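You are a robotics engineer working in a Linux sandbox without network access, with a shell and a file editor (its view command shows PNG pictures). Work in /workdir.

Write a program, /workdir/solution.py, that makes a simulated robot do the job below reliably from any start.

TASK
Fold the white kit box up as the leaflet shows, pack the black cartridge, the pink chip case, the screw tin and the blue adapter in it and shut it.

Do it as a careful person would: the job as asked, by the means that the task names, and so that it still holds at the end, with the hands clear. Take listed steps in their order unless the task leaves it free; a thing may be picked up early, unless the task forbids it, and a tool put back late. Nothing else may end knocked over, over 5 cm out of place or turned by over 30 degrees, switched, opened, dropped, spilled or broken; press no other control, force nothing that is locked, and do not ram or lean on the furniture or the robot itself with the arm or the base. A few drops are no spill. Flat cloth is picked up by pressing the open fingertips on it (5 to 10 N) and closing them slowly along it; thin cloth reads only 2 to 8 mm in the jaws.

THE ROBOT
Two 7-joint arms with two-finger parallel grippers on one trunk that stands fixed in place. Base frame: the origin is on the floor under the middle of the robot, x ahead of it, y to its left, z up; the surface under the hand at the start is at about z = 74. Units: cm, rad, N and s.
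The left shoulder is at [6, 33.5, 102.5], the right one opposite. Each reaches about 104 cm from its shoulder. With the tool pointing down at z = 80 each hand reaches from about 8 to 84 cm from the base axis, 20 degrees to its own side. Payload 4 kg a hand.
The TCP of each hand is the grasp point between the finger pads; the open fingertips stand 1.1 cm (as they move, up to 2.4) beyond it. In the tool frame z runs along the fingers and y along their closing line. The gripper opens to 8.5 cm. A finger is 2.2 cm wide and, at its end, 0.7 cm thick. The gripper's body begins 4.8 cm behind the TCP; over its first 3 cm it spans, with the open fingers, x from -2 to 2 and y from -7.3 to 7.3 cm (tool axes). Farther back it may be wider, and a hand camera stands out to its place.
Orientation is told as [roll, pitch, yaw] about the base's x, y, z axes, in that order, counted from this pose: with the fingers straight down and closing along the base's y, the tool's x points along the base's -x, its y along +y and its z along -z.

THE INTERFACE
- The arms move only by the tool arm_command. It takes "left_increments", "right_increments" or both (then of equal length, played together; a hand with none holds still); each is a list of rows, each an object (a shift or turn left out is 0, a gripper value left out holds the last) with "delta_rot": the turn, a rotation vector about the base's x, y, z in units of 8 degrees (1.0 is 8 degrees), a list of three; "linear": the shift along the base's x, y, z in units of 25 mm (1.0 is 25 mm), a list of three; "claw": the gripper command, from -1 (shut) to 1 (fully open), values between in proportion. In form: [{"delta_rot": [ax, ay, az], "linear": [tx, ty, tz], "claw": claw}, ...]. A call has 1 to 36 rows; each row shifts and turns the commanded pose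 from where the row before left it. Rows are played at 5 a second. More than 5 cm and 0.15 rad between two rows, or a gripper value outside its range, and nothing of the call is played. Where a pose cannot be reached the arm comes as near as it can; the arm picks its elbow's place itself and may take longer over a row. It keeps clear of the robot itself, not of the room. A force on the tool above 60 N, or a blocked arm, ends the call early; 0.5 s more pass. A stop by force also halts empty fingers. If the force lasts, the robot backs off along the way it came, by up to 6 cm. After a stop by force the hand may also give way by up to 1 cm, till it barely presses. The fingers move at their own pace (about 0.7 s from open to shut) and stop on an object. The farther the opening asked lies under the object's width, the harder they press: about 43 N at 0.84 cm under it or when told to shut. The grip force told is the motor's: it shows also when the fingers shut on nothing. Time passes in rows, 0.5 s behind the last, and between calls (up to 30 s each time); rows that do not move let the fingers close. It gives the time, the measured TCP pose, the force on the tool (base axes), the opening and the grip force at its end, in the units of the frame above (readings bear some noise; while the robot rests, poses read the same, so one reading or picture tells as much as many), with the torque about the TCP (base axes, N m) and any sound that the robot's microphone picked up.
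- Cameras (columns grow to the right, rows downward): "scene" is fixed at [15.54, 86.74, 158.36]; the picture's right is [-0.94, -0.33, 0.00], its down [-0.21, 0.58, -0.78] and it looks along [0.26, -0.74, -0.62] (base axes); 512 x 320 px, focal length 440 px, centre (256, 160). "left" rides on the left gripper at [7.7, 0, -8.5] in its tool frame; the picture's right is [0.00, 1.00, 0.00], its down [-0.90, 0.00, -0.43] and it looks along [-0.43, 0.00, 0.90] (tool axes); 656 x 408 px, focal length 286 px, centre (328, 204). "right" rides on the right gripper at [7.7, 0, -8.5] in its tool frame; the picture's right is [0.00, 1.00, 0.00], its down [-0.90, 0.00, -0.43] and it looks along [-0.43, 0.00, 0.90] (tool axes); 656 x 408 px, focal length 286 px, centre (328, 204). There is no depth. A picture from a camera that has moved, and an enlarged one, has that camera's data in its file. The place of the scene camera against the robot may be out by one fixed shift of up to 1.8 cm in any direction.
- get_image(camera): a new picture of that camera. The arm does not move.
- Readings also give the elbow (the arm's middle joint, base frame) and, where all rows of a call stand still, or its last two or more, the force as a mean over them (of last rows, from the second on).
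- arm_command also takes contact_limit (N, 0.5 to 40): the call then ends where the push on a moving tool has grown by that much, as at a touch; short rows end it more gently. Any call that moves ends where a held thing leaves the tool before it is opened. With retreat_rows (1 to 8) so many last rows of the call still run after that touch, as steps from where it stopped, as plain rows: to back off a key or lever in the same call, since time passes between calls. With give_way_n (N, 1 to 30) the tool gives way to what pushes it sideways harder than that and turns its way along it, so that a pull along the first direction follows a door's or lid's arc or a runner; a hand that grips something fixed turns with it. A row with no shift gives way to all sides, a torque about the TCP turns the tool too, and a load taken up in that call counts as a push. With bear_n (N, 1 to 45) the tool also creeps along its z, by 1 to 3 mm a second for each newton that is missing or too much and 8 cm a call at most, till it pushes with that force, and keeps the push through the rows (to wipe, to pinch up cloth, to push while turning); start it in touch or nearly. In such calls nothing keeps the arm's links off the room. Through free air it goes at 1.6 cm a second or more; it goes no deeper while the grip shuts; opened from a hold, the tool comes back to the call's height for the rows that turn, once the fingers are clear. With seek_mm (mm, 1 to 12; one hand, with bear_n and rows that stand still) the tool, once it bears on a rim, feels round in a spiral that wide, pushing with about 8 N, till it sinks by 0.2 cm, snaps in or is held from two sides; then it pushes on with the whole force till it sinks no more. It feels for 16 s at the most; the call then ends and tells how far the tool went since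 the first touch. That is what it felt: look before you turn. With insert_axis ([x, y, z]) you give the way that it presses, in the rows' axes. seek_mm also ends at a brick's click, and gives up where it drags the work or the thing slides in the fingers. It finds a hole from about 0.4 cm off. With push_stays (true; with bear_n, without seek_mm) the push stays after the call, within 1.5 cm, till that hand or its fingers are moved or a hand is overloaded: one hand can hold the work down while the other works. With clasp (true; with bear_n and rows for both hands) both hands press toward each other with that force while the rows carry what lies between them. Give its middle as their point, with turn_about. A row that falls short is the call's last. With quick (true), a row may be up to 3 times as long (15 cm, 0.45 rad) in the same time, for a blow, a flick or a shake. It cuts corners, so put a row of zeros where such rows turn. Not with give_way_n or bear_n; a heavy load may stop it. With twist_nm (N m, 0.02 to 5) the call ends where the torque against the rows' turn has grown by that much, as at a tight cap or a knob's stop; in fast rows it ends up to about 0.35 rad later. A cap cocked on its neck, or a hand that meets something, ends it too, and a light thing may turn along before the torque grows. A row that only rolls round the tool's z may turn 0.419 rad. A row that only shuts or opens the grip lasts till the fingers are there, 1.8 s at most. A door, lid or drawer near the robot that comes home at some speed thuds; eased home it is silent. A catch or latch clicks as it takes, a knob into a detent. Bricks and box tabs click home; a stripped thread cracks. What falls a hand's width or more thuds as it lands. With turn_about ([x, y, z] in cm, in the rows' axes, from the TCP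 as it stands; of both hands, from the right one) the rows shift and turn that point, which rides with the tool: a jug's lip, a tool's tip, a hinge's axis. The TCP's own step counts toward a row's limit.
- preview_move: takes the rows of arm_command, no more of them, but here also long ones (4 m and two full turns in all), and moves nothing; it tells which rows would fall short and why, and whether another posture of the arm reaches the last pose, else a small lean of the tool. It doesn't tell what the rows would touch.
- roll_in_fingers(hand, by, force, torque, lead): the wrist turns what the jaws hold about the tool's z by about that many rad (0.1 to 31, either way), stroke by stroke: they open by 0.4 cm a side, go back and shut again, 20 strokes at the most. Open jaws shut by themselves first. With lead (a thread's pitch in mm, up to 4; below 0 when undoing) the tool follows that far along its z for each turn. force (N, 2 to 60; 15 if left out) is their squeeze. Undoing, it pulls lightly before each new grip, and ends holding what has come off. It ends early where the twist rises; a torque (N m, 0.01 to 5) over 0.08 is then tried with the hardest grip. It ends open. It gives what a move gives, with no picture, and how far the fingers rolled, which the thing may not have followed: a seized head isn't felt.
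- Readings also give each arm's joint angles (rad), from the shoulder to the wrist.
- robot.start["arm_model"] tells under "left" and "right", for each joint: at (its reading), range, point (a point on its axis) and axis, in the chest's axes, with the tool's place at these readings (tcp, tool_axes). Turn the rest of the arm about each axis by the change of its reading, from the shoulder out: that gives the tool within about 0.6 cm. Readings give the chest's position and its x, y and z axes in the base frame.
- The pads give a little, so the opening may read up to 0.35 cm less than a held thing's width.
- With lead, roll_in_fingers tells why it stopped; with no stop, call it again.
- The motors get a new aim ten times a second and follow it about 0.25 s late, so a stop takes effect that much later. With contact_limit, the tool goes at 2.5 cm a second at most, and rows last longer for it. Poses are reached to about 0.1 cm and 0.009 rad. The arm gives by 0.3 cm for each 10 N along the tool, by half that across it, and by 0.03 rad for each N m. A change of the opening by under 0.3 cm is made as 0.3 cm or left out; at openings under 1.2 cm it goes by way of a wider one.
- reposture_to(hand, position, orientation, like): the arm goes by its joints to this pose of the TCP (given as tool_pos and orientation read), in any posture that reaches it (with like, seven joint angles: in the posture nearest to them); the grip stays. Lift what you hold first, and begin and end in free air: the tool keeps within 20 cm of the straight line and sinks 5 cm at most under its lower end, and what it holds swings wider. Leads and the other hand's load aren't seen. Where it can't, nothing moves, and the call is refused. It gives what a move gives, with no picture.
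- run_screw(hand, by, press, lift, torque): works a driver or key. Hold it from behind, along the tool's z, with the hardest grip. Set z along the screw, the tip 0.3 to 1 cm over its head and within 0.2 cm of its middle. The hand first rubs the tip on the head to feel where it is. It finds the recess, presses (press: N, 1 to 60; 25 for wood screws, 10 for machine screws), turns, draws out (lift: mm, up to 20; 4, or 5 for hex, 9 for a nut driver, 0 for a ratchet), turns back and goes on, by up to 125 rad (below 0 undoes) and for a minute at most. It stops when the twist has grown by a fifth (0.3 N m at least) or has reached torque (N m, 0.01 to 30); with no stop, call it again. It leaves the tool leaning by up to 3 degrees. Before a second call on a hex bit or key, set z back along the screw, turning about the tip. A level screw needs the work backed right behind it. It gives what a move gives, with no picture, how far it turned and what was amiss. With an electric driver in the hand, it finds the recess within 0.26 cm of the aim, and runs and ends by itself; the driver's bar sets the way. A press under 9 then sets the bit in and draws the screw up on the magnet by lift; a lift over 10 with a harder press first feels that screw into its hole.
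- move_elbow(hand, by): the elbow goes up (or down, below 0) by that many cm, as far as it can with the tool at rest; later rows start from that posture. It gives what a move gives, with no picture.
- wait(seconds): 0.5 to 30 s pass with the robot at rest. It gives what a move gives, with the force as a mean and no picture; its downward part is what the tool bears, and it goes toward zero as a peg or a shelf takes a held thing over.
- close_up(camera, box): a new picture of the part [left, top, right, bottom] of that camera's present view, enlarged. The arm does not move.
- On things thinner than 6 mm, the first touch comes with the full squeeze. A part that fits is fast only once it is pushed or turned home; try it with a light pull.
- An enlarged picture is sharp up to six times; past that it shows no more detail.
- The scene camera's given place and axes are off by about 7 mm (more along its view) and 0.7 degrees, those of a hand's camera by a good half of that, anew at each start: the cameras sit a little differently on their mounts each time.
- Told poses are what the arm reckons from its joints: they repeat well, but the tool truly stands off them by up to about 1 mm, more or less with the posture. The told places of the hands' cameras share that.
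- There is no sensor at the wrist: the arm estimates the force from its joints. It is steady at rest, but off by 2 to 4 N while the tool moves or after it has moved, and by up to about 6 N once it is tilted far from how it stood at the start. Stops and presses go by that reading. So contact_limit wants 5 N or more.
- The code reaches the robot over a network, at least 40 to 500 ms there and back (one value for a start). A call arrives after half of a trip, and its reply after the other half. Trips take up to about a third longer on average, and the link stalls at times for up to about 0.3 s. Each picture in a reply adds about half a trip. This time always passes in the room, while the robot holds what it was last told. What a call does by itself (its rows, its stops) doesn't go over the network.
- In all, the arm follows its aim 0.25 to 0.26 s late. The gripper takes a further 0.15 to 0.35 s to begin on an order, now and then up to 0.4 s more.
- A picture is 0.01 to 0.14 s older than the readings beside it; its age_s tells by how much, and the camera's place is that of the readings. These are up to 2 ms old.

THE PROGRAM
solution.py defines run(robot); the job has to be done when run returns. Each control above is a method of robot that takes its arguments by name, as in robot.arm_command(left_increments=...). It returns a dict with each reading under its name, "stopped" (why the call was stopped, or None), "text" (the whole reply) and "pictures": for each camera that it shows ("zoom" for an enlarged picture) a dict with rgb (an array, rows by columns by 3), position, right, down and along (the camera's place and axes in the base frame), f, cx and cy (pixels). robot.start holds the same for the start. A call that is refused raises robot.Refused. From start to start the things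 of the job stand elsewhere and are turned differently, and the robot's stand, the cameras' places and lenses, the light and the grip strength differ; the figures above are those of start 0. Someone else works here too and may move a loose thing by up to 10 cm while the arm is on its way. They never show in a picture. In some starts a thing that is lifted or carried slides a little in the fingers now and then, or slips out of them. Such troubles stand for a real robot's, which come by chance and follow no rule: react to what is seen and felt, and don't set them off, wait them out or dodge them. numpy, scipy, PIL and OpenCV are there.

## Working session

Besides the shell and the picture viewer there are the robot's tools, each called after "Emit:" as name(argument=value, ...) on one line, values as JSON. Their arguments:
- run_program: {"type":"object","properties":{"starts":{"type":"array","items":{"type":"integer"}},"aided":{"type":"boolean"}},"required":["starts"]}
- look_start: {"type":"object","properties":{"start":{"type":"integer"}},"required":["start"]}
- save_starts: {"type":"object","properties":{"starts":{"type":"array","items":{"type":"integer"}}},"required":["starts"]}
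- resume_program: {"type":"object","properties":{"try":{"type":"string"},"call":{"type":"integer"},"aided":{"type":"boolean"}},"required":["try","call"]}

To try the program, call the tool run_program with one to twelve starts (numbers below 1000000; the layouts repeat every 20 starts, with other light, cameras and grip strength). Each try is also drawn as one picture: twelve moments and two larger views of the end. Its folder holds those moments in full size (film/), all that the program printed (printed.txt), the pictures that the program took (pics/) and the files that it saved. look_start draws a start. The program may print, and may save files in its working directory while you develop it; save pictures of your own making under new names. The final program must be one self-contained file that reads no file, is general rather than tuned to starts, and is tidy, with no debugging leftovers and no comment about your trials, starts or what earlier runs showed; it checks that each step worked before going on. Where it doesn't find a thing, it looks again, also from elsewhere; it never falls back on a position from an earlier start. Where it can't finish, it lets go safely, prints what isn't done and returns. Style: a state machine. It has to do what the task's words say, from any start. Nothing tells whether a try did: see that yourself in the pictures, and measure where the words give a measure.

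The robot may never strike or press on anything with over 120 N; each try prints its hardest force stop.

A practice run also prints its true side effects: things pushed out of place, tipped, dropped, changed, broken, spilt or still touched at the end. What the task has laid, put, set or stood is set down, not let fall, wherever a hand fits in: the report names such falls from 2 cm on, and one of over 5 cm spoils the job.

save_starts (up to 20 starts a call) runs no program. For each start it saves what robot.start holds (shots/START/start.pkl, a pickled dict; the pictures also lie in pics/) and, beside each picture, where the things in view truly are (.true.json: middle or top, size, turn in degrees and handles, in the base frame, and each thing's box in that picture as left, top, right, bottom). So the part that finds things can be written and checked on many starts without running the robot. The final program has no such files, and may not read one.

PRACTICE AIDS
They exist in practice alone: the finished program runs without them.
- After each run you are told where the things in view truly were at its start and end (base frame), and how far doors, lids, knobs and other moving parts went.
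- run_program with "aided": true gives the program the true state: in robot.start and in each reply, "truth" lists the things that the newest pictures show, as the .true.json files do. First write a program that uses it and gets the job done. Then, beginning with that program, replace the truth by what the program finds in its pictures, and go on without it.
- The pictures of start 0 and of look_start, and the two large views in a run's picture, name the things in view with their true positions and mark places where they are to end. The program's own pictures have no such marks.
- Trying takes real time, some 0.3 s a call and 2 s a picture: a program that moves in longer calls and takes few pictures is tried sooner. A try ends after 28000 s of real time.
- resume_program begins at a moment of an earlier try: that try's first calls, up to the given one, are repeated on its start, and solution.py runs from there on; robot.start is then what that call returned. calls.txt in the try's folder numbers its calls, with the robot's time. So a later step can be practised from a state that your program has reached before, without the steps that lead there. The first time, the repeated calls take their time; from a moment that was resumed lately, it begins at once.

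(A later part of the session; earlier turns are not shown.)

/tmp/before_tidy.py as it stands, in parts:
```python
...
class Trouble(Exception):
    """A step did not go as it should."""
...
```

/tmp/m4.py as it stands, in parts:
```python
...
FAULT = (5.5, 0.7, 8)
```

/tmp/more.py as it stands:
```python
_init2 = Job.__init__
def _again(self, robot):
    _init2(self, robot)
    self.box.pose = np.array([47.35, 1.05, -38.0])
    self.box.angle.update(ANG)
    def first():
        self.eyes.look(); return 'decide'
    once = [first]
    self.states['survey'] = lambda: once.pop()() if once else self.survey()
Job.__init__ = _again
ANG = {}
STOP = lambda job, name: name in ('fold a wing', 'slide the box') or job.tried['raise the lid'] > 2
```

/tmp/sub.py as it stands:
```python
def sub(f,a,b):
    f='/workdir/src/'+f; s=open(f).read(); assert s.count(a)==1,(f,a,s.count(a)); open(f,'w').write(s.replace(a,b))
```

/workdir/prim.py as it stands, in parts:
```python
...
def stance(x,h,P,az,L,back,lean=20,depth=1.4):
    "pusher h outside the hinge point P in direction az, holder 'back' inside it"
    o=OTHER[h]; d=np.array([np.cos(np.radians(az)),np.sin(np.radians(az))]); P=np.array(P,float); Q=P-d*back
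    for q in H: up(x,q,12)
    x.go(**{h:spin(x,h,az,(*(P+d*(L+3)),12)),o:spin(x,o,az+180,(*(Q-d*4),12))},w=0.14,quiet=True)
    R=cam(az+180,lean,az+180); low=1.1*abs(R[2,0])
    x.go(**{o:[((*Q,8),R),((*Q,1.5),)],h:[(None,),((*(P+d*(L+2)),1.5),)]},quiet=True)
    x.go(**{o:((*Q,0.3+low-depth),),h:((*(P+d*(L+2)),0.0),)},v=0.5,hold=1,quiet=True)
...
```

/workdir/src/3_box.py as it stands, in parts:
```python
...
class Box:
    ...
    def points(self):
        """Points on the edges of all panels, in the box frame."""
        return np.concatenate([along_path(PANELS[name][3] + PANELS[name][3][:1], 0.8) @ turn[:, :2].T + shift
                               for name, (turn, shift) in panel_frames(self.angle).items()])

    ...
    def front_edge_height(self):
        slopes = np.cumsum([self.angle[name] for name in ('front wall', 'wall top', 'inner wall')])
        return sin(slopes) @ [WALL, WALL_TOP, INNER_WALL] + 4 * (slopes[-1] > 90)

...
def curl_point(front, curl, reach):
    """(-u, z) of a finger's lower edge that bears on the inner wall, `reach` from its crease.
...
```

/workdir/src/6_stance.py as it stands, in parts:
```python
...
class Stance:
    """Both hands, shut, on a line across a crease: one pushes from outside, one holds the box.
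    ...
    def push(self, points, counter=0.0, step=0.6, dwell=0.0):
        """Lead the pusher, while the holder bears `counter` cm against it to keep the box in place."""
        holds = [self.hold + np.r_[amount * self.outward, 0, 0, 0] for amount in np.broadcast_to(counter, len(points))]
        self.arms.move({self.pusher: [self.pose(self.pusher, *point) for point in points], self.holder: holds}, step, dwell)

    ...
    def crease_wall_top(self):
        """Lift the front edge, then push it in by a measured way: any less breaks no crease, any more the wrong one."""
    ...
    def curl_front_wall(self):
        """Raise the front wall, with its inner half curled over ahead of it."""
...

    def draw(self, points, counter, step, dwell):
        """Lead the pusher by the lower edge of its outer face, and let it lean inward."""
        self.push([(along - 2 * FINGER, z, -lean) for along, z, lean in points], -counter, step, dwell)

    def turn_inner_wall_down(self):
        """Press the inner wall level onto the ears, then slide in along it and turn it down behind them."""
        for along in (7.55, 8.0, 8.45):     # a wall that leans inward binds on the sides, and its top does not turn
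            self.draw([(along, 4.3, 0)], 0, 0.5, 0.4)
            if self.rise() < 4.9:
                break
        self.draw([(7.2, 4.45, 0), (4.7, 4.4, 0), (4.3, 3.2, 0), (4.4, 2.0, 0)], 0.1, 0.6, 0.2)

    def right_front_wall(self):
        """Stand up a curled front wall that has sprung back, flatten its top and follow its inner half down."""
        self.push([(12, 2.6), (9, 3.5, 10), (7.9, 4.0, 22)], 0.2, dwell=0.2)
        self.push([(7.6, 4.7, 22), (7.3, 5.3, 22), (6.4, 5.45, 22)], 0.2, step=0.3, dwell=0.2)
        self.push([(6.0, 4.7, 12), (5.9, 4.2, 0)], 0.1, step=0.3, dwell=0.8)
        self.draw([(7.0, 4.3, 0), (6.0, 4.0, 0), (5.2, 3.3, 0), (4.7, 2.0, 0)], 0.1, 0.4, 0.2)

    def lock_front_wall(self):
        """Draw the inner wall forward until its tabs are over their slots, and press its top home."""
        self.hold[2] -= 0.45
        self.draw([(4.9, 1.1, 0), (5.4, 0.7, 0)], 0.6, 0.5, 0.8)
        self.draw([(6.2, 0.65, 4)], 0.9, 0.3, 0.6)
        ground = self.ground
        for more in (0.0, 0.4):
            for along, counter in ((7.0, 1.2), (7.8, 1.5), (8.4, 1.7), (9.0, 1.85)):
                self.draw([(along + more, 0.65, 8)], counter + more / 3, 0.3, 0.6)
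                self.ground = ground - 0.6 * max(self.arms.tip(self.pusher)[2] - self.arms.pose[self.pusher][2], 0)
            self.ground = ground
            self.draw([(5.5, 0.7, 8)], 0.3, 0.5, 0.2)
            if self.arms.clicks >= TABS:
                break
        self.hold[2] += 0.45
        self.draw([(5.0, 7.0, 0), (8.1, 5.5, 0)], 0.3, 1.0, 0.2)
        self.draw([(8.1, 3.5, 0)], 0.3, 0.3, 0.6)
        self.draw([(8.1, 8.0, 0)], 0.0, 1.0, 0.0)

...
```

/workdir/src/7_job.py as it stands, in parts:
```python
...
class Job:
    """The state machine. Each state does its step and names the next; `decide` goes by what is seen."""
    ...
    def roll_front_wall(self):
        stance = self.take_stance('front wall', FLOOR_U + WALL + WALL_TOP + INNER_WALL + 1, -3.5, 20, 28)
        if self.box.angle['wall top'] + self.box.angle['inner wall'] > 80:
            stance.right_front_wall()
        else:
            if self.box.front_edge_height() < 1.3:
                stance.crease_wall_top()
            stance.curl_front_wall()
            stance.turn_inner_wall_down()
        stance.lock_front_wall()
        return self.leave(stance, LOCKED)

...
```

```bash
cd /workdir && cut -c1-170 runs/097_start129/log.txt | tail -n +22
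```

```text
#23 L[-12.9 0.0 3.95|-3 2 1] R[4.8 0.2 0.57|3 -2 24]  F=8 T=68
#24 L[-10.5 -0.0 5.59|-4 -1 -0] R[4.8 0.2 0.57|1 -2 25]  F=34 T=73 I=10
#25 L[-6.4 -0.0 5.70|-3 1 3] R[4.8 0.2 0.59|-2 -2 26]  fl=92 fr=92 F=75 T=75 box(46.0 -12.6 0.1 y-13)
#26 L[-6.2 0.0 4.61|1 -1 6] R[4.8 0.2 0.59|-2 -2 26]  SL=89 SR=89 F=73 T=94 I=12
#27 L[-2.9 0.0 2.41|-1 -2 7] R[4.8 0.2 0.59|-3 -4 26]  F=91 T=99 I=32
#28 L[-3.7 0.1 1.12|5 -2 5] R[4.8 0.2 0.59|-11 -5 37]  fl=90 fr=90 I=57
#29 L[-3.9 0.1 1.13|13 -3 1] R[4.8 0.2 0.59|-16 -6 39]  F=88 T=97 I=61
#30 L[-4.0 0.2 1.19|21 -2 0] R[4.8 0.2 0.60|-19 -5 39]  I=63
#31 L[-4.4 0.3 1.37|26 0 4] R[5.0 0.3 0.60|-22 -5 39]  T=84 I=80
#32 L[-4.8 0.3 1.39|29 1 9] R[5.3 0.4 0.61|-22 -5 39]  T=75 I=95
#33 L[-5.4 0.3 1.18|26 -1 10] R[5.4 0.5 0.59|-22 -4 40]  T=78 I=103
#34 L[-4.3 0.0 0.78|-3 0 -0] R[5.4 0.5 0.57|-1 1 32]  T=81 I=98   ! ['heard: click, click']
!!  injected
== survey None #34 t=296
#35 L[-4.2 0.1 24.07|1 -1 -2|j7 130] R[4.9 0.0 24.08|-1 2 2|j7 -44]  box(45.6 -12.7 0.1 y-13)
#36 L[-16.7 29.7 23.98|-0 1 -1|j7 149] R[-7.8 -9.3 24.01|-2 -0 0|j7 110] 
#39 L[7.5 31.3 24.00|0 0 1|j7 151] R[14.7 -0.1 23.99|-1 -0 3|j7 135] 
#42 L[-5.4 34.4 24.02|1 -0 0|j7 -97] R[4.4 -8.5 24.02|-0 0 1|j7 -113] 
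#43 L[-5.4 34.4 23.99|1 -0 0|j7 -97] R[4.4 -8.6 24.02|-0 0 1|j7 -113] 
#46 L[2.8 34.2 24.02|-0 1 1|j7 -16] R[11.7 -4.7 24.04|0 -0 1|j7 -36] 
   ~survey #48 40.0s q0.84 box(45.6 -12.6 -12.7) SL=90/90 SR=90/90 fl=90/90 fr=90/90 F=89/89 T=88/81 I=91/98 screw(52.0 -35.3 -0) sight bl,pi,sc,bl,
== slide the box [ 38.1  -6.6 -26.7] #48 t=324
```

```bash
cd /workdir && cat > /tmp/m3.py <<'E'
STOP = lambda job, name: name not in ('survey', 'decide', 'roll the front wall', 'lock the tabs')
_draw = Stance.draw
def _faulty(self, points, counter, step, dwell):
    _draw(self, points, counter, step, dwell)
    if points[0] == FAULT and not DEV.get('faulted'):
        DEV['faulted'] = True
        _draw(self, [(5.5, 0.7, 8)], 0.3, 0.5, 0.2)
        raise Trouble('injected')
Stance.draw = _faulty
E
(cat /tmp/m3.py; echo "FAULT = (8.4, 0.65, 8)") > /tmp/m4.py; python3 v/resm.py /tmp/m4.py 'roll the front wall' 096_start129
```

```text
096_start129 101
```

Emit:
resume_program(try="096_start129", call=101, aided=true)

```text
start 129: the program ran to its end; ended at 413 s after 76 calls; force stops 0; side effects: none; picture: runs/098_start129/film.png
truly, at the start (base frame, cm): white kit box middle [37.9, -13.0, 74.1], turned -102.0 degrees; black cartridge middle [34.7, 15.0, 74.9], turned -150.0 degrees; white kit box inside top [38.0, -13.1, 74.3], turned -102.0 degrees; pink chip case middle [55.5, 3.3, 75.0], turned -135.0 degrees; screw tin middle [51.9, -35.4, 75.0], turned -144.0 degrees; blue adapter middle [29.5, -32.4, 74.8], turned 1.0 degrees; joystick cover middle [44.5, -48.0, 76.3], turned -88.0 degrees; white kit box left side middle [40.2, -2.5, 74.1], turned to 0.0 degrees (shut 90.0, open 0.0); white kit box left back ear middle [49.5, -4.5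, 74.1], turned to 0.0 degrees (shut 90.0, open 0.0); white kit box left front ear middle [30.6, -0.4, 74.1], turned to -0.0 degrees (shut 90.0, open 0.0); fire button middle [32.5, -50.9, 75.4], turned -90.0 degrees; fire button middle [32.5, -44.5, 75.4], turned -90.0 degrees; white kit box left lid wing middle [58.4, -7.5, 74.1], turned to 0.0 degrees (shut 90.0, open 0.0); joystick base middle [43.0, -68.0, 75.0], turned -90.0 degrees; white kit box back wall middle [47.2, -15.1, 74.1], turned to -0.0 degrees (shut 90.0, open 0.0); leaflet middle [71.4, -68.0, 87.3], turned -90.0 degrees
truly, at the end (base frame, cm): white kit box middle [44.1, -12.1, 74.1], turned -104.0 degrees; black cartridge middle [34.7, 15.0, 74.9], turned -150.0 degrees; white kit box inside top [44.3, -12.1, 74.3], turned -104.0 degrees; pink chip case middle [55.5, 3.3, 75.0], turned -135.0 degrees; screw tin middle [51.9, -35.4, 75.0], turned -144.0 degrees; blue adapter middle [29.5, -32.4, 74.8], turned 1.0 degrees; white kit box left back ear middle [52.8, -7.8, 76.3], turned to 80.8 degrees (shut 90.0, open 0.0); white kit box right back ear middle [49.9, -20.0, 76.3], turned to 78.8 degrees (shut 90.0, open 0.0); white kit box wall top middle [37.2, -10.4, 78.5], turned to 86.2 degrees (shut 90.0, open 0.0); white kit box back wall middle [53.4, -14.4, 74.2], turned to 0.1 degrees (shut 90.0, open 0.0); white kit box right side middle [42.0, -20.5, 76.3], turned to 89.0 degrees (shut 90.0, open 0.0); white kit box left side middle [46.2, -3.7, 76.3], turned to 89.0 degrees (shut 90.0, open 0.0); white kit box front wall middle [36.9, -10.3, 76.3], turned to 89.3 degrees (shut 90.0, open 0.0); white kit box inner wall middle [37.6, -10.5, 76.4], turned to 92.9 degrees (shut 90.0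, open 0.0); white kit box right front ear middle [35.8, -16.2, 76.3], turned to 89.5 degrees (shut 90.0, open 0.0); white kit box left front ear middle [38.7, -4.6, 76.3], turned to 89.5 degrees (shut 90.0, open 0.0)
truly, parts that move: white kit box left side turns from 90 (shut) to 0 (open) degrees: 0 at the start, 0 to 90.6 on the way, 89 at the end; white kit box left back ear turns from 90 (shut) to 0 (open) degrees: 0 at the start, 0 to 81.1 on the way, 80.8 at the end; white kit box left front ear turns from 90 (shut) to 0 (open) degrees: -0 at the start, -0 to 92.9 on the way, 89.5 at the end; white kit box left lid wing turns from 90 (shut) to 0 (open) degrees: 0 at the start, 0 to 0.1 on the way, 0.1 at the end; white kit box back wall turns from 90 (shut) to 0 (open) degrees: -0 at the start, -0 to 0.6 on the way, 0.1 at the end; white kit box right side turns from 90 (shut) to 0 (open) degrees: 80.7 at the start, 79.8 to 90.7 on the way, 89 at the end; white kit box right front ear turns from 90 (shut) to 0 (open) degrees: 79.5 at the start, 79.5 to 89.5 on the way, 89.5 at the end; white kit box right back ear turns from 90 (shut) to 0 (open) degrees: 79.1 at the start, 78.8 to 79.1 on the way, 78.8 at the end
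roll the front wall: injected
calls 76 clock 412.5
```

```bash
cd /workdir && cut -c1-170 runs/098_start129/log.txt | tail -n +31
```

```text
!!  injected
== survey None #31 t=291
#32 L[-4.3 0.1 24.11|-2 -1 0|j7 130] R[4.8 0.1 24.02|-0 1 1|j7 -44]  SL=85 SR=85 fl=83 F=50 T=56 I=51 box(44.4 -12.4 0.1 y-13)
#33 L[-16.7 29.7 24.03|-2 2 1|j7 149] R[-7.7 -9.3 23.94|1 -2 1|j7 110] 
#35 get_image  fr=83
#36 L[7.5 31.2 24.01|-0 -1 -1|j7 151] R[14.7 -0.0 24.00|-1 -1 1|j7 135] 
#39 L[-5.5 34.4 24.05|-0 0 0|j7 -97] R[4.4 -8.5 23.99|-0 1 1|j7 -112] 
#40 L[-5.5 34.4 24.03|-0 0 0|j7 -97] R[4.4 -8.5 23.96|-0 1 1|j7 -112] 
#43 L[2.8 34.2 24.10|2 0 0|j7 -16] R[11.8 -4.8 23.99|-1 -0 1|j7 -36] 
   ~survey #45 42.7s q0.81 box(44.4 -12.4 -12.7) SL=85/85 SR=88/85 fr=89/83 F=51/50 T=44/56 I=64/51 screw(52.0 -35.3 -0) blue(29.6 -32.4 92) sight bl,pi,sc,bl,
== roll the front wall None #45 t=318
#46 L[-18.5 -0.0 12.03|0 -2 -0|j7 104] R[4.6 0.0 11.99|-0 -1 2|j7 -58] 
   ~look #48 0.6s q0.86 box(44.4 -12.4 -12.7) sight bl,pi,bl,
#49 L[-18.6 0.1 4.97|-1 1 4] R[4.5 0.0 5.35|-0 1 1] 
#50 L[-18.5 0.0 1.03|2 1 2] R[4.5 0.0 1.38|1 1 2] 
#51 L[-18.5 0.0 -0.03|-1 3 7] R[4.5 0.1 0.60|-5 -7 30] 
   ~look #53 0.3s q0.82 box(44.4 -12.4 -12.8) sight 
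#54 L[-8.9 0.1 3.57|-3 0 -0] R[4.5 0.1 0.60|-2 -5 29]  SL=83 SR=84 fl=89 F=85
#55 L[-7.3 0.0 5.20|-2 -1 3] R[4.5 0.1 0.60|-2 -5 29]  fl=87 F=77
#56 L[-6.9 0.0 4.87|-4 -1 14] R[4.5 0.1 0.60|-3 -4 29]  F=81 T=63 I=44
#57 L[-3.5 0.1 2.10|2 -1 3] R[4.5 0.1 0.60|-6 -6 30]  SL=89 SR=89 fl=89 F=85 T=69 I=74
#58 L[-4.2 0.1 0.79|0 1 1] R[4.6 0.2 0.60|-13 -8 41]  F=88 T=80 I=83
#59 L[-4.5 0.1 0.80|8 -0 1] R[4.7 0.2 0.59|-17 -8 42]  I=88
#60 L[-4.9 0.2 0.93|13 -2 0] R[4.7 0.3 0.59|-20 -8 43]  T=72 I=101
#61 L[-5.3 0.2 1.01|15 -1 -0] R[4.9 0.3 0.61|-23 -6 42]  F=90 I=108
#62 L[-5.4 0.2 1.03|24 -3 -1] R[5.0 0.4 0.61|-24 -6 42] 
#63 L[-5.4 0.3 1.06|31 -3 -0] R[5.1 0.4 0.61|-24 -5 42] 
#64 L[-4.3 0.0 0.89|-0 -1 0] R[5.1 0.4 0.56|-2 -1 35]  T=78 I=101
#65 L[-5.4 0.0 0.87|10 -1 -1] R[5.2 0.5 0.59|-16 -4 41]  T=79
#66 L[-5.4 0.1 0.91|21 -1 -1] R[5.2 0.5 0.59|-19 -3 41] 
#67 L[-5.4 0.2 0.95|29 -3 -1] R[5.2 0.6 0.61|-23 -4 42] 
#68 L[-5.6 0.4 0.93|35 -1 -1] R[5.3 0.6 0.62|-23 -3 42]  box(44.5 -11.9 0.2 y-14)
#69 L[-4.2 0.0 0.88|-1 1 1] R[5.2 0.7 0.57|0 1 33]  I=100
#70 L[-6.8 0.0 5.54|0 2 0] R[5.3 0.7 0.58|3 3 25] 
#71 L[-6.8 0.0 4.58|-4 4 21] R[5.2 0.7 0.58|3 3 24]  T=86 I=93   ! ['heard: click, click']
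#72 L[-6.9 0.1 7.98|0 2 0] R[5.2 0.7 0.58|6 3 24] 
#73 L[-6.9 0.1 11.95|-1 1 -1|j7 117] R[4.4 0.1 11.92|-1 1 0|j7 -47]  box(44.1 -12.1 0.1 y-14)
#74 L[-18.5 0.1 15.00|0 0 0|w8.51 0N|j7 105] R[4.5 0.2 14.93|-0 1 0|w8.51 0N|j7 -58] 
#76 get_image  fr=90
   ~look #76 10.8s q0.88 box(44.1 -12.0 -13.9) SL=90/89 SR=90/89 fl=90/90 F=89/89 T=88/86 I=91/93 sight bl,pi,sc,bl,
== slide the box [ 38.1  -8.  -27.9] #76 t=412
```

```bash
cd /workdir; (cat /tmp/m3.py | sed "s/        raise Trouble('injected')/        self.arms.clicks = 0; raise Trouble('injected')/"; echo "FAULT = (9.0, 0.65, 8)") > /tmp/m4.py; python3 v/resm.py /tmp/m4.py 'roll the front wall' 096_start129
```

```text
096_start129 101
```

Emit:
resume_program(try="096_start129", call=101, aided=true)

```text
start 129: the program ran to its end; ended at 418 s after 79 calls; force stops 0; side effects: none; picture: runs/099_start129/film.png
truly, at the start (base frame, cm): white kit box middle [37.9, -13.0, 74.1], turned -102.0 degrees; black cartridge middle [34.7, 15.0, 74.9], turned -150.0 degrees; white kit box inside top [38.0, -13.1, 74.3], turned -102.0 degrees; pink chip case middle [55.5, 3.3, 75.0], turned -135.0 degrees; screw tin middle [51.9, -35.4, 75.0], turned -144.0 degrees; blue adapter middle [29.5, -32.4, 74.8], turned 1.0 degrees; joystick cover middle [44.5, -48.0, 76.3], turned -88.0 degrees; white kit box left side middle [40.2, -2.5, 74.1], turned to 0.0 degrees (shut 90.0, open 0.0); white kit box left back ear middle [49.5, -4.5, 74.1], turned to 0.0 degrees (shut 90.0, open 0.0); white kit box left front ear middle [30.6, -0.4, 74.1], turned to -0.0 degrees (shut 90.0, open 0.0); fire button middle [32.5, -50.9, 75.4], turned -90.0 degrees; fire button middle [32.5, -44.5, 75.4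], turned -90.0 degrees; white kit box left lid wing middle [58.4, -7.5, 74.1], turned to 0.0 degrees (shut 90.0, open 0.0); joystick base middle [43.0, -68.0, 75.0], turned -90.0 degrees; white kit box back wall middle [47.2, -15.1, 74.1], turned to -0.0 degrees (shut 90.0, open 0.0); leaflet middle [71.4, -68.0, 87.3], turned -90.0 degrees
truly, at the end (base frame, cm): white kit box middle [45.7, -12.8, 74.1], turned -100.0 degrees; black cartridge middle [34.7, 15.0, 74.9], turned -150.0 degrees; white kit box inside top [45.8, -12.8, 74.3], turned -100.0 degrees; pink chip case middle [55.5, 3.3, 75.0], turned -135.0 degrees; screw tin middle [51.9, -35.4, 75.0], turned -144.0 degrees; blue adapter middle [29.5, -32.4, 74.8], turned 1.0 degrees; white kit box inner wall middle [40.9, -11.9, 79.0], turned to 42.4 degrees (shut 90.0, open 0.0); white kit box wall top middle [38.6, -11.5, 78.7], turned to 46.0 degrees (shut 90.0, open 0.0); white kit box left back ear middle [54.7, -4.6, 77.2], turned to 80.8 degrees (shut 90.0, open 0.0); white kit box right back ear middle [51.4, -23.6, 77.2], turned to 78.8 degrees (shut 90.0, open 0.0); white kit box back wall middle [55.1, -14.4, 74.2], turned to 0.1 degrees (shut 90.0, open 0.0); white kit box front wall middle [38.4, -11.5, 76.3], turned to 89.7 degrees (shut 90.0, open 0.0); white kit box left side middle [47.5, -2.3, 75.0], turned to 23.6 degrees (shut 90.0, open 0.0); white kit box right side middle [43.8, -23.2, 75.0], turned to 23.9 degrees (shut 90.0, open 0.0); white kit box left front ear middle [38.2, -1.3, 76.3], turned to 32.2 degrees (shut 90.0, open 0.0); white kit box right front ear middle [34.7, -21.0, 76.3], turned to 31.8 degrees (shut 90.0, open 0.0)
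truly, parts that move: white kit box left side turns from 90 (shut) to 0 (open) degrees: 0 at the start, 0 to 90.7 on the way, 23.6 at the end; white kit box left back ear turns from 90 (shut) to 0 (open) degrees: 0 at the start, 0 to 81.1 on the way, 80.8 at the end; white kit box left front ear turns from 90 (shut) to 0 (open) degrees: -0 at the start, -0 to 160 on the way, 32.2 at the end; white kit box left lid wing turns from 90 (shut) to 0 (open) degrees: 0 at the start, 0 to 0.1 on the way, 0.1 at the end; white kit box back wall turns from 90 (shut) to 0 (open) degrees: -0 at the start, -0 to 3.4 on the way, 0.1 at the end; white kit box right side turns from 90 (shut) to 0 (open) degrees: 80.7 at the start, 0.2 to 90.7 on the way, 23.9 at the end; white kit box right front ear turns from 90 (shut) to 0 (open) degrees: 79.5 at the start, 31.8 to 83.3 on the way, 31.8 at the end; white kit box right back ear turns from 90 (shut) to 0 (open) degrees: 79.1 at the start, 78.8 to 79.1 on the way, 78.8 at the end
roll the front wall: injected
calls 79 clock 417.1
```

```bash
cd /workdir && cut -c1-150 runs/099_start129/log.txt | tail -n +30 | head -48; tail -3 runs/099_start129/log.txt | cut -c1-150
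```

```text
#31 L[-4.6 0.2 1.47|26 1 7] R[4.9 0.3 0.60|-23 -6 41]  T=84 I=81
#32 L[-4.7 0.2 1.49|30 2 10] R[5.1 0.4 0.59|-23 -6 41]  T=81 I=86
#33 L[-5.0 0.2 1.48|33 1 14] R[5.2 0.4 0.61|-24 -5 41]  T=73 I=98
#34 L[-4.3 0.1 0.41|-4 1 6] R[5.2 0.4 0.57|-2 0 32]  I=89
!!  injected
== survey None #34 t=296
#35 L[-4.3 0.0 24.01|1 -1 -2|j7 130] R[4.8 -0.0 24.07|-1 2 1|j7 -44]  SL=85 SR=85 fl=83 F=50 T=56 I=54 box(44.4 -12.2 0.1 y-14)
#36 L[-16.8 29.7 23.99|-1 1 -1|j7 149] R[-7.9 -9.3 24.00|-2 -1 0|j7 109] 
#38 get_image  fr=83
#39 L[7.5 31.1 23.94|-0 -0 1|j7 151] R[14.6 -0.1 23.96|-1 -0 3|j7 135] 
#42 L[-5.4 34.3 24.04|2 0 0|j7 -98] R[4.3 -8.6 24.01|0 0 0|j7 -113] 
#43 L[-5.4 34.3 24.04|1 1 0|j7 -97] R[4.3 -8.6 23.99|0 0 0|j7 -113] 
#46 L[2.9 34.1 24.01|-0 1 0|j7 -16] R[11.7 -4.8 24.03|1 -0 1|j7 -35] 
   ~survey #48 31.8s q0.81 box(44.4 -12.2 -13.7) SL=85/85 SR=88/85 fl=92/83 fr=89/83 F=52/50 T=45/56 I=64/54 screw(52.0 -35.3 -0) sight bl,pi,sc,bl,
== roll the front wall None #48 t=323
#49 L[-18.4 -0.1 11.99|2 -1 -0|j7 105] R[4.6 0.1 12.00|-1 1 1|j7 -60] 
   ~look #51 0.4s q0.86 box(44.4 -12.2 -13.6) sight bl,pi,bl,
#52 L[-18.5 -0.0 4.95|-2 -1 1] R[4.6 0.0 5.42|-0 0 1] 
#53 L[-18.5 0.1 0.99|-0 1 0] R[4.6 0.1 1.46|0 1 2] 
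#54 L[-18.4 -0.0 -0.02|-1 2 10] R[4.6 0.1 0.58|-5 -4 30] 
   ~look #56 0.2s q0.85 box(44.5 -12.2 -13.7) sight 
#57 L[-8.9 -0.0 3.52|-2 -2 -2] R[4.6 0.1 0.57|-2 -3 30]  SL=84 SR=84 fl=90 F=86 T=55
#58 L[-8.0 -0.0 4.91|-12 1 1] R[4.7 0.1 0.66|-1 -2 30]  fl=97 F=91 T=53 I=52 B=3 box(44.5 -12.3 0.5 y-14 t3)
#59 L[-7.8 -0.2 4.48|-15 2 8] R[5.1 0.1 0.59|6 1 25]  I=49 B=0 box(45.0 -12.4 0.1 y-13)
#60 L[-3.7 -0.5 3.48|-11 1 25] R[5.8 0.2 0.58|12 1 22]  SL=33 SR=33 fl=160 F=130 T=40 I=39 box(46.4 -12.9 0.1 y-11)
#61 L[-3.1 -0.5 2.80|3 -0 28] R[5.8 0.2 0.57|4 -2 33]  SL=0 SR=0 fl=89 F=142 T=36 I=36
#62 L[-3.2 -0.4 2.92|13 -0 26] R[5.8 0.2 0.58|-1 -3 35] 
#63 L[-5.7 -0.2 1.34|-2 -2 7] R[5.8 0.2 0.58|-5 -3 36]  SL=17 SR=17 F=132 T=45 I=42
#64 L[-6.6 -0.1 0.50|-2 0 3] R[5.8 0.2 0.58|-9 -4 36]  fl=54 F=101
#65 L[-7.1 -0.0 0.84|1 1 0] R[5.9 0.2 0.59|-11 -4 37]  fl=48 F=94
#66 L[-7.7 -0.0 0.75|-1 1 -1] R[5.9 0.3 0.58|-12 -3 37]  F=92
#67 L[-5.9 -0.1 0.77|-26 4 9] R[6.1 0.3 0.54|10 -1 30]  SL=22 SR=22 fl=70 F=130
#68 L[-6.1 0.0 0.74|-2 -2 1] R[6.1 0.2 0.57|-3 -2 35]  fl=56 F=118
#69 L[-6.9 -0.0 0.76|-2 2 0] R[6.1 0.2 0.58|-7 -3 35]  fl=39 F=96
#70 L[-7.5 -0.0 0.72|-1 1 2] R[6.2 0.3 0.59|-10 -5 36]  F=94
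#71 L[-8.1 -0.0 0.76|0 1 -1] R[6.2 0.3 0.59|-11 -4 36]  fl=37 F=92
#72 L[-5.9 0.0 0.75|-25 4 7] R[6.2 0.3 0.56|12 -2 31]  SL=24 SR=24 fl=62 F=129 box(46.8 -13.0 0.1 y-10)
#73 L[-6.8 -0.0 5.49|-0 2 1] R[5.8 0.3 0.58|9 -1 25]  fl=34 F=94 box(46.4 -12.8 0.1 y-10)
#74 L[-6.8 -0.0 3.40|2 -0 -1] R[5.7 0.3 0.58|8 -1 25]  F=91
#75 L[-6.8 -0.0 7.90|-2 0 -0] R[5.5 0.3 0.56|9 1 25]  fl=32
#76 L[-6.8 0.1 11.90|-1 0 -0|j7 118] R[4.5 -0.0 12.01|-1 0 -1|j7 -48]  box(45.7 -12.8 0.1 y-10)
#77 L[-18.7 -0.0 15.00|0 1 -0|w8.51 0N|j7 108] R[4.5 0.1 14.92|-1 1 2|w8.51 0N|j7 -59] 
#78 get_image  fr=32
   ~look #79 5.8s q0.78 box(45.8 -12.7 -10.1) SL=25/24 SR=21/24 fl=33/32 fr=29/32 F=90/90 I=46/42 sight bl,pi,sc,bl,
== fold a side left #79 t=417
#78 get_image  fr=32
   ~look #79 5.8s q0.78 box(45.8 -12.7 -10.1) SL=25/24 SR=21/24 fl=33/32 fr=29/32 F=90/90 I=46/42 sight bl,pi,sc,bl,
== fold a side left #79 t=417
```

```bash
cd /workdir && head -3 runs/099_start129/calls.txt; grep -n " 323\.\| 322\." runs/099_start129/calls.txt; python3 - <<'E'
exec(open('/tmp/sub.py').read())
s=open('/workdir/src/6_stance.py').read()
a=s.index('    def right_front_wall(self):'); b=s.index('    def lock_front_wall(self):')
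s=s[:a]+s[b:]
open('/workdir/src/6_stance.py','w').write(s)
sub('6_stance.py','''    def draw(self, points, counter, step, dwell):
''','''    def right_front_wall(self, front, curl):
        """Come down on the inner half of a curled front wall that has sprung back, and stand the wall up by it."""
        keys = np.linspace((min(front, 70), curl, 2.6), (74, max(curl, 92), 2.6), 5)
        points = [np.array(curl_point(*key)) - [0.1, 0.2] for key in keys]
        self.push([(16, 4), (13, 7.5), (points[0][0] + 1.5, 7.5)], step=1.5)
        self.push(points, dwell=0.2)

    def draw(self, points, counter, step, dwell):
''')
sub('7_job.py','''        if self.box.angle['wall top'] + self.box.angle['inner wall'] > 80:
            stance.right_front_wall()
        else:
            if self.box.front_edge_height() < 1.3:
                stance.crease_wall_top()
            stance.curl_front_wall()
            stance.turn_inner_wall_down()
        stance.lock_front_wall()
''','''        front, curl = self.box.angle['front wall'], self.box.angle['wall top'] + self.box.angle['inner wall']
        if front > 25 and curl > 60:
            stance.right_front_wall(front, curl)
        else:
            if self.box.front_edge_height() < 1.3:
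                stance.crease_wall_top()
            stance.curl_front_wall()
        stance.turn_inner_wall_down()
        stance.lock_front_wall()
''')
E
cat > /tmp/m1.py <<'E'
STOP = lambda job, name: DEV.setdefault('seen', []).append(name) or DEV['seen'].count('roll the front wall') > 1 or DEV['seen'].count('lock the tabs') > 1 or name not in ('survey', 'decide', 'roll the front wall', 'lock the tabs')
_lock = Job.roll_front_wall
def _deaf(self):
    r = _lock(self); self.arms.clicks = 0; return r
Job.roll_front_wall = _deaf
E
python3 v/resm.py /tmp/m1.py 'roll the front wall' 099_start129:48 090_start1039:148
```

```text
1 7.8 s arm_command
2 11.4 s arm_command
3 11.6 s get_image
147:147 323.4 s arm_command
148:148 323.6 s get_image
149:149 323.9 s get_image
099_start129 48
090_start1039 148
```

Emit:
resume_program(try="099_start129", call=149, aided=true)

```text
start 129: the program ran to its end; ended at 386 s after 31 calls; force stops 0; side effects: none; picture: runs/100_start129/film.png
truly, at the start (base frame, cm): white kit box middle [37.9, -13.0, 74.1], turned -102.0 degrees; black cartridge middle [34.7, 15.0, 74.9], turned -150.0 degrees; white kit box inside top [38.0, -13.1, 74.3], turned -102.0 degrees; pink chip case middle [55.5, 3.3, 75.0], turned -135.0 degrees; screw tin middle [51.9, -35.4, 75.0], turned -144.0 degrees; blue adapter middle [29.5, -32.4, 74.8], turned 1.0 degrees; joystick cover middle [44.5, -48.0, 76.3], turned -88.0 degrees; white kit box left side middle [40.2, -2.5, 74.1], turned to 0.0 degrees (shut 90.0, open 0.0); white kit box left back ear middle [49.5, -4.5, 74.1], turned to 0.0 degrees (shut 90.0, open 0.0); white kit box left front ear middle [30.6, -0.4, 74.1], turned to -0.0 degrees (shut 90.0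, open 0.0); fire button middle [32.5, -50.9, 75.4], turned -90.0 degrees; fire button middle [32.5, -44.5, 75.4], turned -90.0 degrees; white kit box left lid wing middle [58.4, -7.5, 74.1], turned to 0.0 degrees (shut 90.0, open 0.0); joystick base middle [43.0, -68.0, 75.0], turned -90.0 degrees; white kit box back wall middle [47.2, -15.1, 74.1], turned to -0.0 degrees (shut 90.0, open 0.0); leaflet middle [71.4, -68.0, 87.3], turned -90.0 degrees
truly, at the end (base frame, cm): white kit box middle [44.8, -12.1, 74.1], turned -103.0 degrees; black cartridge middle [34.7, 15.0, 74.9], turned -150.0 degrees; white kit box inside top [45.0, -12.2, 74.3], turned -103.0 degrees; pink chip case middle [55.5, 3.3, 75.0], turned -135.0 degrees; screw tin middle [51.9, -35.4, 75.0], turned -144.0 degrees; blue adapter middle [29.5, -32.4, 74.8], turned 1.0 degrees; white kit box inner wall middle [35.0, -9.8, 78.6], turned to 47.3 degrees (shut 90.0, open 0.0); white kit box right back ear middle [50.7, -20.1, 76.5], turned to 78.8 degrees (shut 90.0, open 0.0); white kit box left back ear middle [53.6, -7.6, 76.5], turned to 80.8 degrees (shut 90.0, open 0.0); white kit box wall top middle [33.9, -9.5, 76.6], turned to 48.3 degrees (shut 90.0, open 0.0); white kit box back wall middle [54.2, -14.3, 74.2], turned to 0.0 degrees (shut 90.0, open 0.0); white kit box right side middle [42.8, -20.7, 76.3], turned to 85.3 degrees (shut 90.0, open 0.0); white kit box left side middle [46.9, -3.5, 76.3], turned to 85.0 degrees (shut 90.0, open 0.0); white kit box front wall middle [35.8, -10.0, 75.2], turned to 28.9 degrees (shut 90.0, open 0.0); white kit box right front ear middle [36.0, -16.4, 76.5], turned to 79.3 degrees (shut 90.0, open 0.0); white kit box left front ear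 middle [38.9, -4.4, 76.5], turned to 80.3 degrees (shut 90.0, open 0.0)
truly, parts that move: white kit box left side turns from 90 (shut) to 0 (open) degrees: 0 at the start, 0 to 90.7 on the way, 85 at the end; white kit box left back ear turns from 90 (shut) to 0 (open) degrees: 0 at the start, 0 to 81.1 on the way, 80.8 at the end; white kit box left front ear turns from 90 (shut) to 0 (open) degrees: -0 at the start, -0 to 101.8 on the way, 80.3 at the end; white kit box left lid wing turns from 90 (shut) to 0 (open) degrees: 0 at the start, 0 to 0.1 on the way, 0.1 at the end; white kit box back wall turns from 90 (shut) to 0 (open) degrees: -0 at the start, -0 to 0.5 on the way, 0 at the end; white kit box right side turns from 90 (shut) to 0 (open) degrees: 80.7 at the start, 79.7 to 90.7 on the way, 85.3 at the end; white kit box right front ear turns from 90 (shut) to 0 (open) degrees: 79.5 at the start, 79.3 to 93 on the way, 79.3 at the end; white kit box right back ear turns from 90 (shut) to 0 (open) degrees: 79.1 at the start, 78.8 to 79.1 on the way, 78.8 at the end
calls 31 clock 386.0
```

Emit:
resume_program(try="090_start1039", call=148, aided=true)

```text
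start 1039: the program ran to its end; ended at 369 s after 31 calls; force stops 0; side effects: none; picture: runs/101_start1039/film.png
truly, at the start (base frame, cm): white kit box middle [39.9, -13.1, 74.1], turned -98.0 degrees; black cartridge middle [59.0, 5.6, 74.9], turned -141.0 degrees; white kit box inside top [40.1, -13.1, 74.3], turned -98.0 degrees; pink chip case middle [50.0, 11.2, 75.0], turned 54.0 degrees; screw tin middle [32.8, -34.4, 75.0], turned 178.0 degrees; blue adapter middle [50.9, -36.3, 74.8], turned -17.0 degrees; white kit box left side middle [41.5, -2.4, 74.1], turned to 0.0 degrees (shut 90.0, open 0.0); white kit box left back ear middle [50.9, -3.8, 74.1], turned to 0.0 degrees (shut 90.0, open 0.0); white kit box left front ear middle [31.8, -1.0, 74.1], turned to -0.0 degrees (shut 90.0, open 0.0); white kit box right back ear middle [47.8, -25.1, 74.1], turned to 0.0 degrees (shut 90.0, open 0.0); white kit box right side middle [38.4, -23.8, 74.1], turned to 0.0 degrees (shut 90.0, open 0.0); white kit box left lid wing middle [60.1, -6.1, 74.1], turned to 0.0 degrees (shut 90.0, open 0.0); joystick cover middle [44.5, -53.0, 76.3], turned -88.0 degrees; fire button middle [32.5, -49.5, 75.4], turned -90.0 degrees; white kit box right lid wing middle [57.2, -25.5, 74.1], turned to 0.0 degrees (shut 90.0, open 0.0); white kit box back wall middle [49.4, -14.4, 74.1], turned to -0.0 degrees (shut 90.0, open 0.0)
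truly, at the end (base frame, cm): white kit box middle [40.9, -14.7, 74.1], turned -89.0 degrees; black cartridge middle [59.0, 5.6, 74.9], turned -141.0 degrees; white kit box inside top [41.1, -14.7, 74.3], turned -89.0 degrees; pink chip case middle [50.0, 11.2, 75.0], turned 54.0 degrees; screw tin middle [32.8, -34.4, 75.0], turned 178.0 degrees; blue adapter middle [50.9, -36.3, 74.8], turned -17.0 degrees; white kit box inner wall middle [32.3, -14.8, 78.9], turned to 72.3 degrees (shut 90.0, open 0.0); white kit box wall top middle [30.5, -14.8, 77.6], turned to 34.7 degrees (shut 90.0, open 0.0); white kit box right back ear middle [48.5, -21.1, 76.6], turned to 80.7 degrees (shut 90.0, open 0.0); white kit box left back ear middle [48.3, -8.1, 76.5], turned to 80.1 degrees (shut 90.0, open 0.0); white kit box back wall middle [50.5, -14.5, 74.2], turned to 1.3 degrees (shut 90.0, open 0.0); white kit box front wall middle [32.0, -14.8, 75.7], turned to 46.0 degrees (shut 90.0, open 0.0); white kit box right side middle [41.0, -23.6, 76.3], turned to 83.1 degrees (shut 90.0, open 0.0); white kit box left side middle [40.8, -5.8, 76.3], turned to 83.6 degrees (shut 90.0, open 0.0); white kit box right front ear middle [33.5, -21.1, 76.6], turned to 81.1 degrees (shut 90.0, open 0.0); white kit box left front ear middle [33.3, -8.6, 76.6], turned to 80.6 degrees (shut 90.0, open 0.0)
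truly, parts that move: white kit box left side turns from 90 (shut) to 0 (open) degrees: 0 at the start, 0 to 90.4 on the way, 83.6 at the end; white kit box left back ear turns from 90 (shut) to 0 (open) degrees: 0 at the start, 0 to 80.1 on the way, 80.1 at the end; white kit box left front ear turns from 90 (shut) to 0 (open) degrees: -0 at the start, -0 to 100.3 on the way, 80.6 at the end; white kit box right back ear turns from 90 (shut) to 0 (open) degrees: 0 at the start, 0 to 80.8 on the way, 80.7 at the end; white kit box right side turns from 90 (shut) to 0 (open) degrees: 0 at the start, 0 to 90.5 on the way, 83.1 at the end; white kit box left lid wing turns from 90 (shut) to 0 (open) degrees: 0 at the start, 0 to 0 on the way, 0 at the end; white kit box right lid wing turns from 90 (shut) to 0 (open) degrees: 0 at the start, 0 to 0 on the way, 0 at the end; white kit box back wall turns from 90 (shut) to 0 (open) degrees: -0 at the start, -0 to 2 on the way, 1.3 at the end
calls 31 clock 369.1
```

```bash
cd /workdir && cut -c1-150 runs/100_start129/log.txt | tail -n +8; cut -c1-150 runs/101_start1039/log.txt | tail -n +8 | head -30
```

```text
   ~look #8 0.3s q0.88 box(44.5 -12.2 -13.6) sight 
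#9 L[-9.7 -0.1 7.48|0 1 2] R[4.5 -0.0 0.58|-5 -4 30] 
#10 L[-6.4 -0.1 4.70|-3 0 8] R[4.5 0.0 0.58|-5 -4 30]  SL=88 SR=88 fl=102 F=69 T=61
#11 L[-6.5 -0.1 4.70|-3 1 7] R[4.5 0.0 0.58|-5 -4 30]  fl=100
#12 L[-3.3 -0.1 2.00|-1 2 3] R[4.6 0.0 0.59|-6 -4 30]  SL=85 SR=85 fl=83 F=50 T=55
#13 L[-4.2 -0.1 0.69|1 -2 1] R[4.6 0.1 0.59|-13 -7 40] 
#14 L[-5.0 -0.0 0.71|0 1 0] R[5.0 0.2 0.59|-12 -5 37]  F=44 box(44.9 -12.1 0.1 y-14)
#15 L[-5.8 -0.1 0.85|1 1 2] R[5.3 0.3 0.59|-13 -5 36]  fl=80 F=38
#16 L[-6.5 -0.0 0.79|2 0 2] R[5.3 0.3 0.61|-16 -5 37]  F=34 T=51 I=50
#17 L[-7.0 -0.0 0.86|2 1 4] R[5.4 0.4 0.59|-18 -5 37]  F=25 box(45.3 -12.1 0.1 y-14)
#18 L[-7.7 -0.0 0.74|1 1 3] R[5.5 0.4 0.56|-18 -4 37]  F=14
#19 L[-4.2 0.1 0.81|-3 1 1] R[5.6 0.4 0.53|4 -1 31]  F=31
#20 L[-6.1 -0.0 0.77|-0 0 -0] R[5.6 0.4 0.55|-9 -3 35] 
#21 L[-6.9 0.0 0.83|2 1 1] R[5.6 0.4 0.60|-13 -3 36]  F=24
#22 L[-7.5 0.0 0.80|2 -0 1] R[5.7 0.4 0.59|-14 -3 36]  F=16
#23 L[-8.0 0.1 0.78|2 -2 2] R[5.7 0.4 0.60|-14 -4 36]  F=13 box(45.7 -12.1 0.1 y-13)
#24 L[-4.2 0.1 0.74|-3 0 -0] R[5.7 0.5 0.56|6 -1 30]  F=28
#25 L[-6.7 0.0 5.41|1 -2 1] R[5.7 0.5 0.57|8 0 23]  F=26
#26 L[-6.8 0.0 3.42|-2 -1 1] R[5.6 0.5 0.57|7 -0 23] 
#27 L[-6.8 0.0 7.91|1 -1 1] R[5.5 0.4 0.56|9 1 22]  F=28 T=48 I=47
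#28 L[-6.8 0.0 11.92|-1 -0 -1|j7 117] R[4.5 0.1 11.98|1 0 -1|j7 -48]  box(44.8 -12.1 0.1 y-13)
#29 L[-18.8 -0.0 15.12|0 1 -0|w8.51 0N|j7 105] R[4.5 0.1 14.93|-1 1 2|w8.51 0N|j7 -58] 
#31 get_image  fr=79
   ~look #31 11.5s q0.83 box(44.9 -12.1 -13.1) SR=86/85 fl=85/80 fr=82/79 F=29/29 I=49/47 screw(52.1 -35.4 0) sight bl,pi,sc,bl,
== roll the front wall None #31 t=386
   ~look #8 0.3s q0.49 box(42.0 -14.9 2.7) sight 
#9 L[-10.7 -0.0 7.52|-1 -1 0] R[4.6 -0.1 0.49|-9 -3 28] 
#10 L[-6.5 -0.1 4.89|-3 -1 4] R[4.6 -0.1 0.49|-9 -3 28]  fl=100 fr=100 F=69 T=36 I=76
#11 L[-6.5 -0.1 4.86|-3 2 10] R[4.6 -0.1 0.48|-9 -4 28] 
#12 L[-3.3 -0.0 2.03|1 -1 0] R[4.6 -0.0 0.48|-10 -3 28]  SL=89 SR=89 fl=89 fr=89 F=84 T=42 I=96
#13 L[-4.2 -0.1 0.66|4 -2 0] R[4.7 -0.0 0.50|-18 -4 38]  F=88 I=114
#14 L[-5.1 -0.0 0.71|2 -0 -1] R[4.8 0.1 0.50|-21 -4 38]  F=90 T=52 I=122
#15 L[-5.4 0.0 0.80|6 -1 -1] R[5.2 0.1 0.49|-21 -4 38]  T=58
#16 L[-5.4 0.0 0.80|15 -2 -1] R[5.4 0.1 0.50|-22 -2 38] 
#17 L[-5.4 0.1 0.89|22 -3 -1] R[5.6 0.2 0.50|-21 -2 37] 
#18 L[-5.5 0.2 0.94|27 -1 -0] R[5.8 0.2 0.50|-21 -1 37]  B=2
#19 L[-4.4 -0.1 0.87|0 -2 0] R[5.8 0.2 0.44|2 2 30]  F=89 T=54 I=108
#20 L[-5.6 0.1 0.78|8 -1 -1] R[5.8 0.2 0.47|-12 -1 35]  F=91 T=58 I=121
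#21 L[-5.6 0.1 0.85|17 -2 -1] R[5.8 0.2 0.48|-17 -0 36] 
#22 L[-5.6 0.2 0.88|23 -3 -0] R[5.9 0.2 0.49|-21 -0 36] 
#23 L[-5.8 0.3 0.88|30 -2 -2] R[6.1 0.3 0.47|-20 1 36]  box(41.8 -14.4 0.2 y1 t1)
#24 L[-4.3 -0.1 0.86|0 -2 -1] R[6.0 0.3 0.43|5 3 29]  F=88 T=51 I=105
#25 L[-7.0 -0.1 5.50|-1 -1 -1] R[5.9 0.2 0.45|4 3 22]  SL=84 SR=83 fl=80 fr=81 F=44 T=35 I=78
#26 L[-6.7 -0.1 4.60|0 4 18] R[5.8 0.2 0.45|3 2 22]  SL=90 SR=90 fl=87 fr=87 F=46 T=37 I=88
#27 L[-7.0 -0.1 7.97|-0 -3 -1] R[5.6 0.2 0.43|6 3 22]  SL=84 SR=83 fl=81 fr=81 T=35 I=72 box(41.4 -14.5 0.1 y1)
#28 L[-7.0 -0.1 12.04|-1 0 -1|j7 99] R[4.6 -0.1 11.96|-3 -0 -1|j7 -46]  box(40.9 -14.7 0.1 y1)
#29 L[-18.6 -0.0 14.96|-1 -2 -1|w8.52 0N|j7 87] R[4.7 -0.2 14.92|-2 -1 -2|w8.52 0N|j7 -55] 
   ~look #31 10.1s q0.81 box(40.9 -14.9 1.2) fl=85/81 fr=82/81 F=49/46 sight sc,bl,
== roll the front wall None #31 t=369
```

```bash
cd /workdir && python3 - <<'E'
exec(open('/tmp/sub.py').read())
s=open('/workdir/src/6_stance.py').read()
a=s.index('    def right_front_wall(self, front, curl):'); b=s.index('    def draw(self, points')
s=s[:a]+s[b:]
open('/workdir/src/6_stance.py','w').write(s)
sub('6_stance.py','''    def lock_front_wall(self):
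''','''    def right_front_wall(self, front, curl):
        """Come down on the inner half of a curled front wall that has sprung back, stand it up and follow that half down."""
        keys = np.linspace((min(front, 70), curl, 2.6), (80, max(curl, 92), 2.6), 5)
        points = [np.array(curl_point(*key)) - [0.1, 0.2] for key in keys]
        self.push([(16, 4), (13, 7.5), (points[0][0] + 1.5, 7.5)], step=1.5)
        self.push(points, dwell=0.2)
        self.draw([(6.0, 3.8, 0), (5.2, 3.1, 0), (4.7, 2.0, 0)], 0.1, 0.4, 0.2)

    def lock_front_wall(self):
''')
sub('7_job.py','''            stance.curl_front_wall()
        stance.turn_inner_wall_down()
''','''            stance.curl_front_wall()
            stance.turn_inner_wall_down()
''')
E
python3 v/resm.py /tmp/m1.py 'roll the front wall' 099_start129:48 090_start1039:148
```

```text
099_start129 48
090_start1039 148
```

Emit:
resume_program(try="099_start129", call=149, aided=true)

```text
start 129: the program ran to its end; ended at 382 s after 29 calls; force stops 1, the hardest at 64 N; side effects: none; picture: runs/102_start129/film.png
truly, at the start (base frame, cm): white kit box middle [37.9, -13.0, 74.1], turned -102.0 degrees; black cartridge middle [34.7, 15.0, 74.9], turned -150.0 degrees; white kit box inside top [38.0, -13.1, 74.3], turned -102.0 degrees; pink chip case middle [55.5, 3.3, 75.0], turned -135.0 degrees; screw tin middle [51.9, -35.4, 75.0], turned -144.0 degrees; blue adapter middle [29.5, -32.4, 74.8], turned 1.0 degrees; joystick cover middle [44.5, -48.0, 76.3], turned -88.0 degrees; white kit box left side middle [40.2, -2.5, 74.1], turned to 0.0 degrees (shut 90.0, open 0.0); white kit box left back ear middle [49.5, -4.5, 74.1], turned to 0.0 degrees (shut 90.0, open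 0.0); white kit box left front ear middle [30.6, -0.4, 74.1], turned to -0.0 degrees (shut 90.0, open 0.0); fire button middle [32.5, -50.9, 75.4], turned -90.0 degrees; fire button middle [32.5, -44.5, 75.4], turned -90.0 degrees; white kit box left lid wing middle [58.4, -7.5, 74.1], turned to 0.0 degrees (shut 90.0, open 0.0); joystick base middle [43.0, -68.0, 75.0], turned -90.0 degrees; white kit box back wall middle [47.2, -15.1, 74.1], turned to -0.0 degrees (shut 90.0, open 0.0); leaflet middle [71.4, -68.0, 87.3], turned -90.0 degrees
truly, at the end (base frame, cm): white kit box middle [44.3, -12.1, 74.1], turned -104.0 degrees; black cartridge middle [34.7, 15.0, 74.9], turned -150.0 degrees; white kit box inside top [44.5, -12.2, 74.3], turned -104.0 degrees; pink chip case middle [55.5, 3.3, 75.0], turned -135.0 degrees; screw tin middle [51.9, -35.4, 75.0], turned -144.0 degrees; blue adapter middle [29.5, -32.4, 74.8], turned 1.0 degrees; white kit box right back ear middle [50.1, -20.2, 76.5], turned to 78.9 degrees (shut 90.0, open 0.0); white kit box back wall middle [53.6, -14.4, 74.2], turned to 0.0 degrees (shut 90.0, open 0.0); white kit box left back ear middle [53.1, -7.6, 76.5], turned to 80.9 degrees (shut 90.0, open 0.0); white kit box lid middle [62.4, -16.5, 74.2], turned to -0.0 degrees (shut 90.0, open 0.0); white kit box right lid wing middle [60.3, -26.2, 74.2], turned to -0.0 degrees (shut 90.0, open 0.0); white kit box right side middle [42.2, -20.7, 76.3], turned to 85.4 degrees (shut 90.0, open 0.0); white kit box lid flap middle [70.8, -18.6, 74.1], turned to -0.0 degrees (shut 90.0, open 0.0); white kit box inner wall middle [36.7, -10.3, 78.8], turned to 53.9 degrees (shut 90.0, open 0.0); white kit box left lid wing middle [65.0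, -7.1, 74.2], turned to 0.1 degrees (shut 90.0, open 0.0); white kit box left side middle [46.4, -3.5, 76.3], turned to 85.1 degrees (shut 90.0, open 0.0)
truly, parts that move: white kit box left side turns from 90 (shut) to 0 (open) degrees: 0 at the start, 0 to 92.4 on the way, 85.1 at the end; white kit box left back ear turns from 90 (shut) to 0 (open) degrees: 0 at the start, 0 to 80.9 on the way, 80.9 at the end; white kit box left front ear turns from 90 (shut) to 0 (open) degrees: -0 at the start, -0 to 113.6 on the way, 83.3 at the end; white kit box left lid wing turns from 90 (shut) to 0 (open) degrees: 0 at the start, 0 to 0.1 on the way, 0.1 at the end; white kit box back wall turns from 90 (shut) to 0 (open) degrees: -0 at the start, -0 to 0.3 on the way, 0 at the end; white kit box right back ear turns from 90 (shut) to 0 (open) degrees: 78.9 at the start, 78.9 to 78.9 on the way, 78.9 at the end; white kit box lid turns from 90 (shut) to 0 (open) degrees: -0.1 at the start, -0.1 to -0 on the way, -0 at the end; white kit box right lid wing turns from 90 (shut) to 0 (open) degrees: -0 at the start, -0 to -0 on the way, -0 at the end
roll the front wall: a move was stopped (stopped in row 8 (left hand): the force on the tool passed its limit at 64 N (the readings are from after the stop); the commanded pose is now the measured one)
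calls 29 clock 381.6
```

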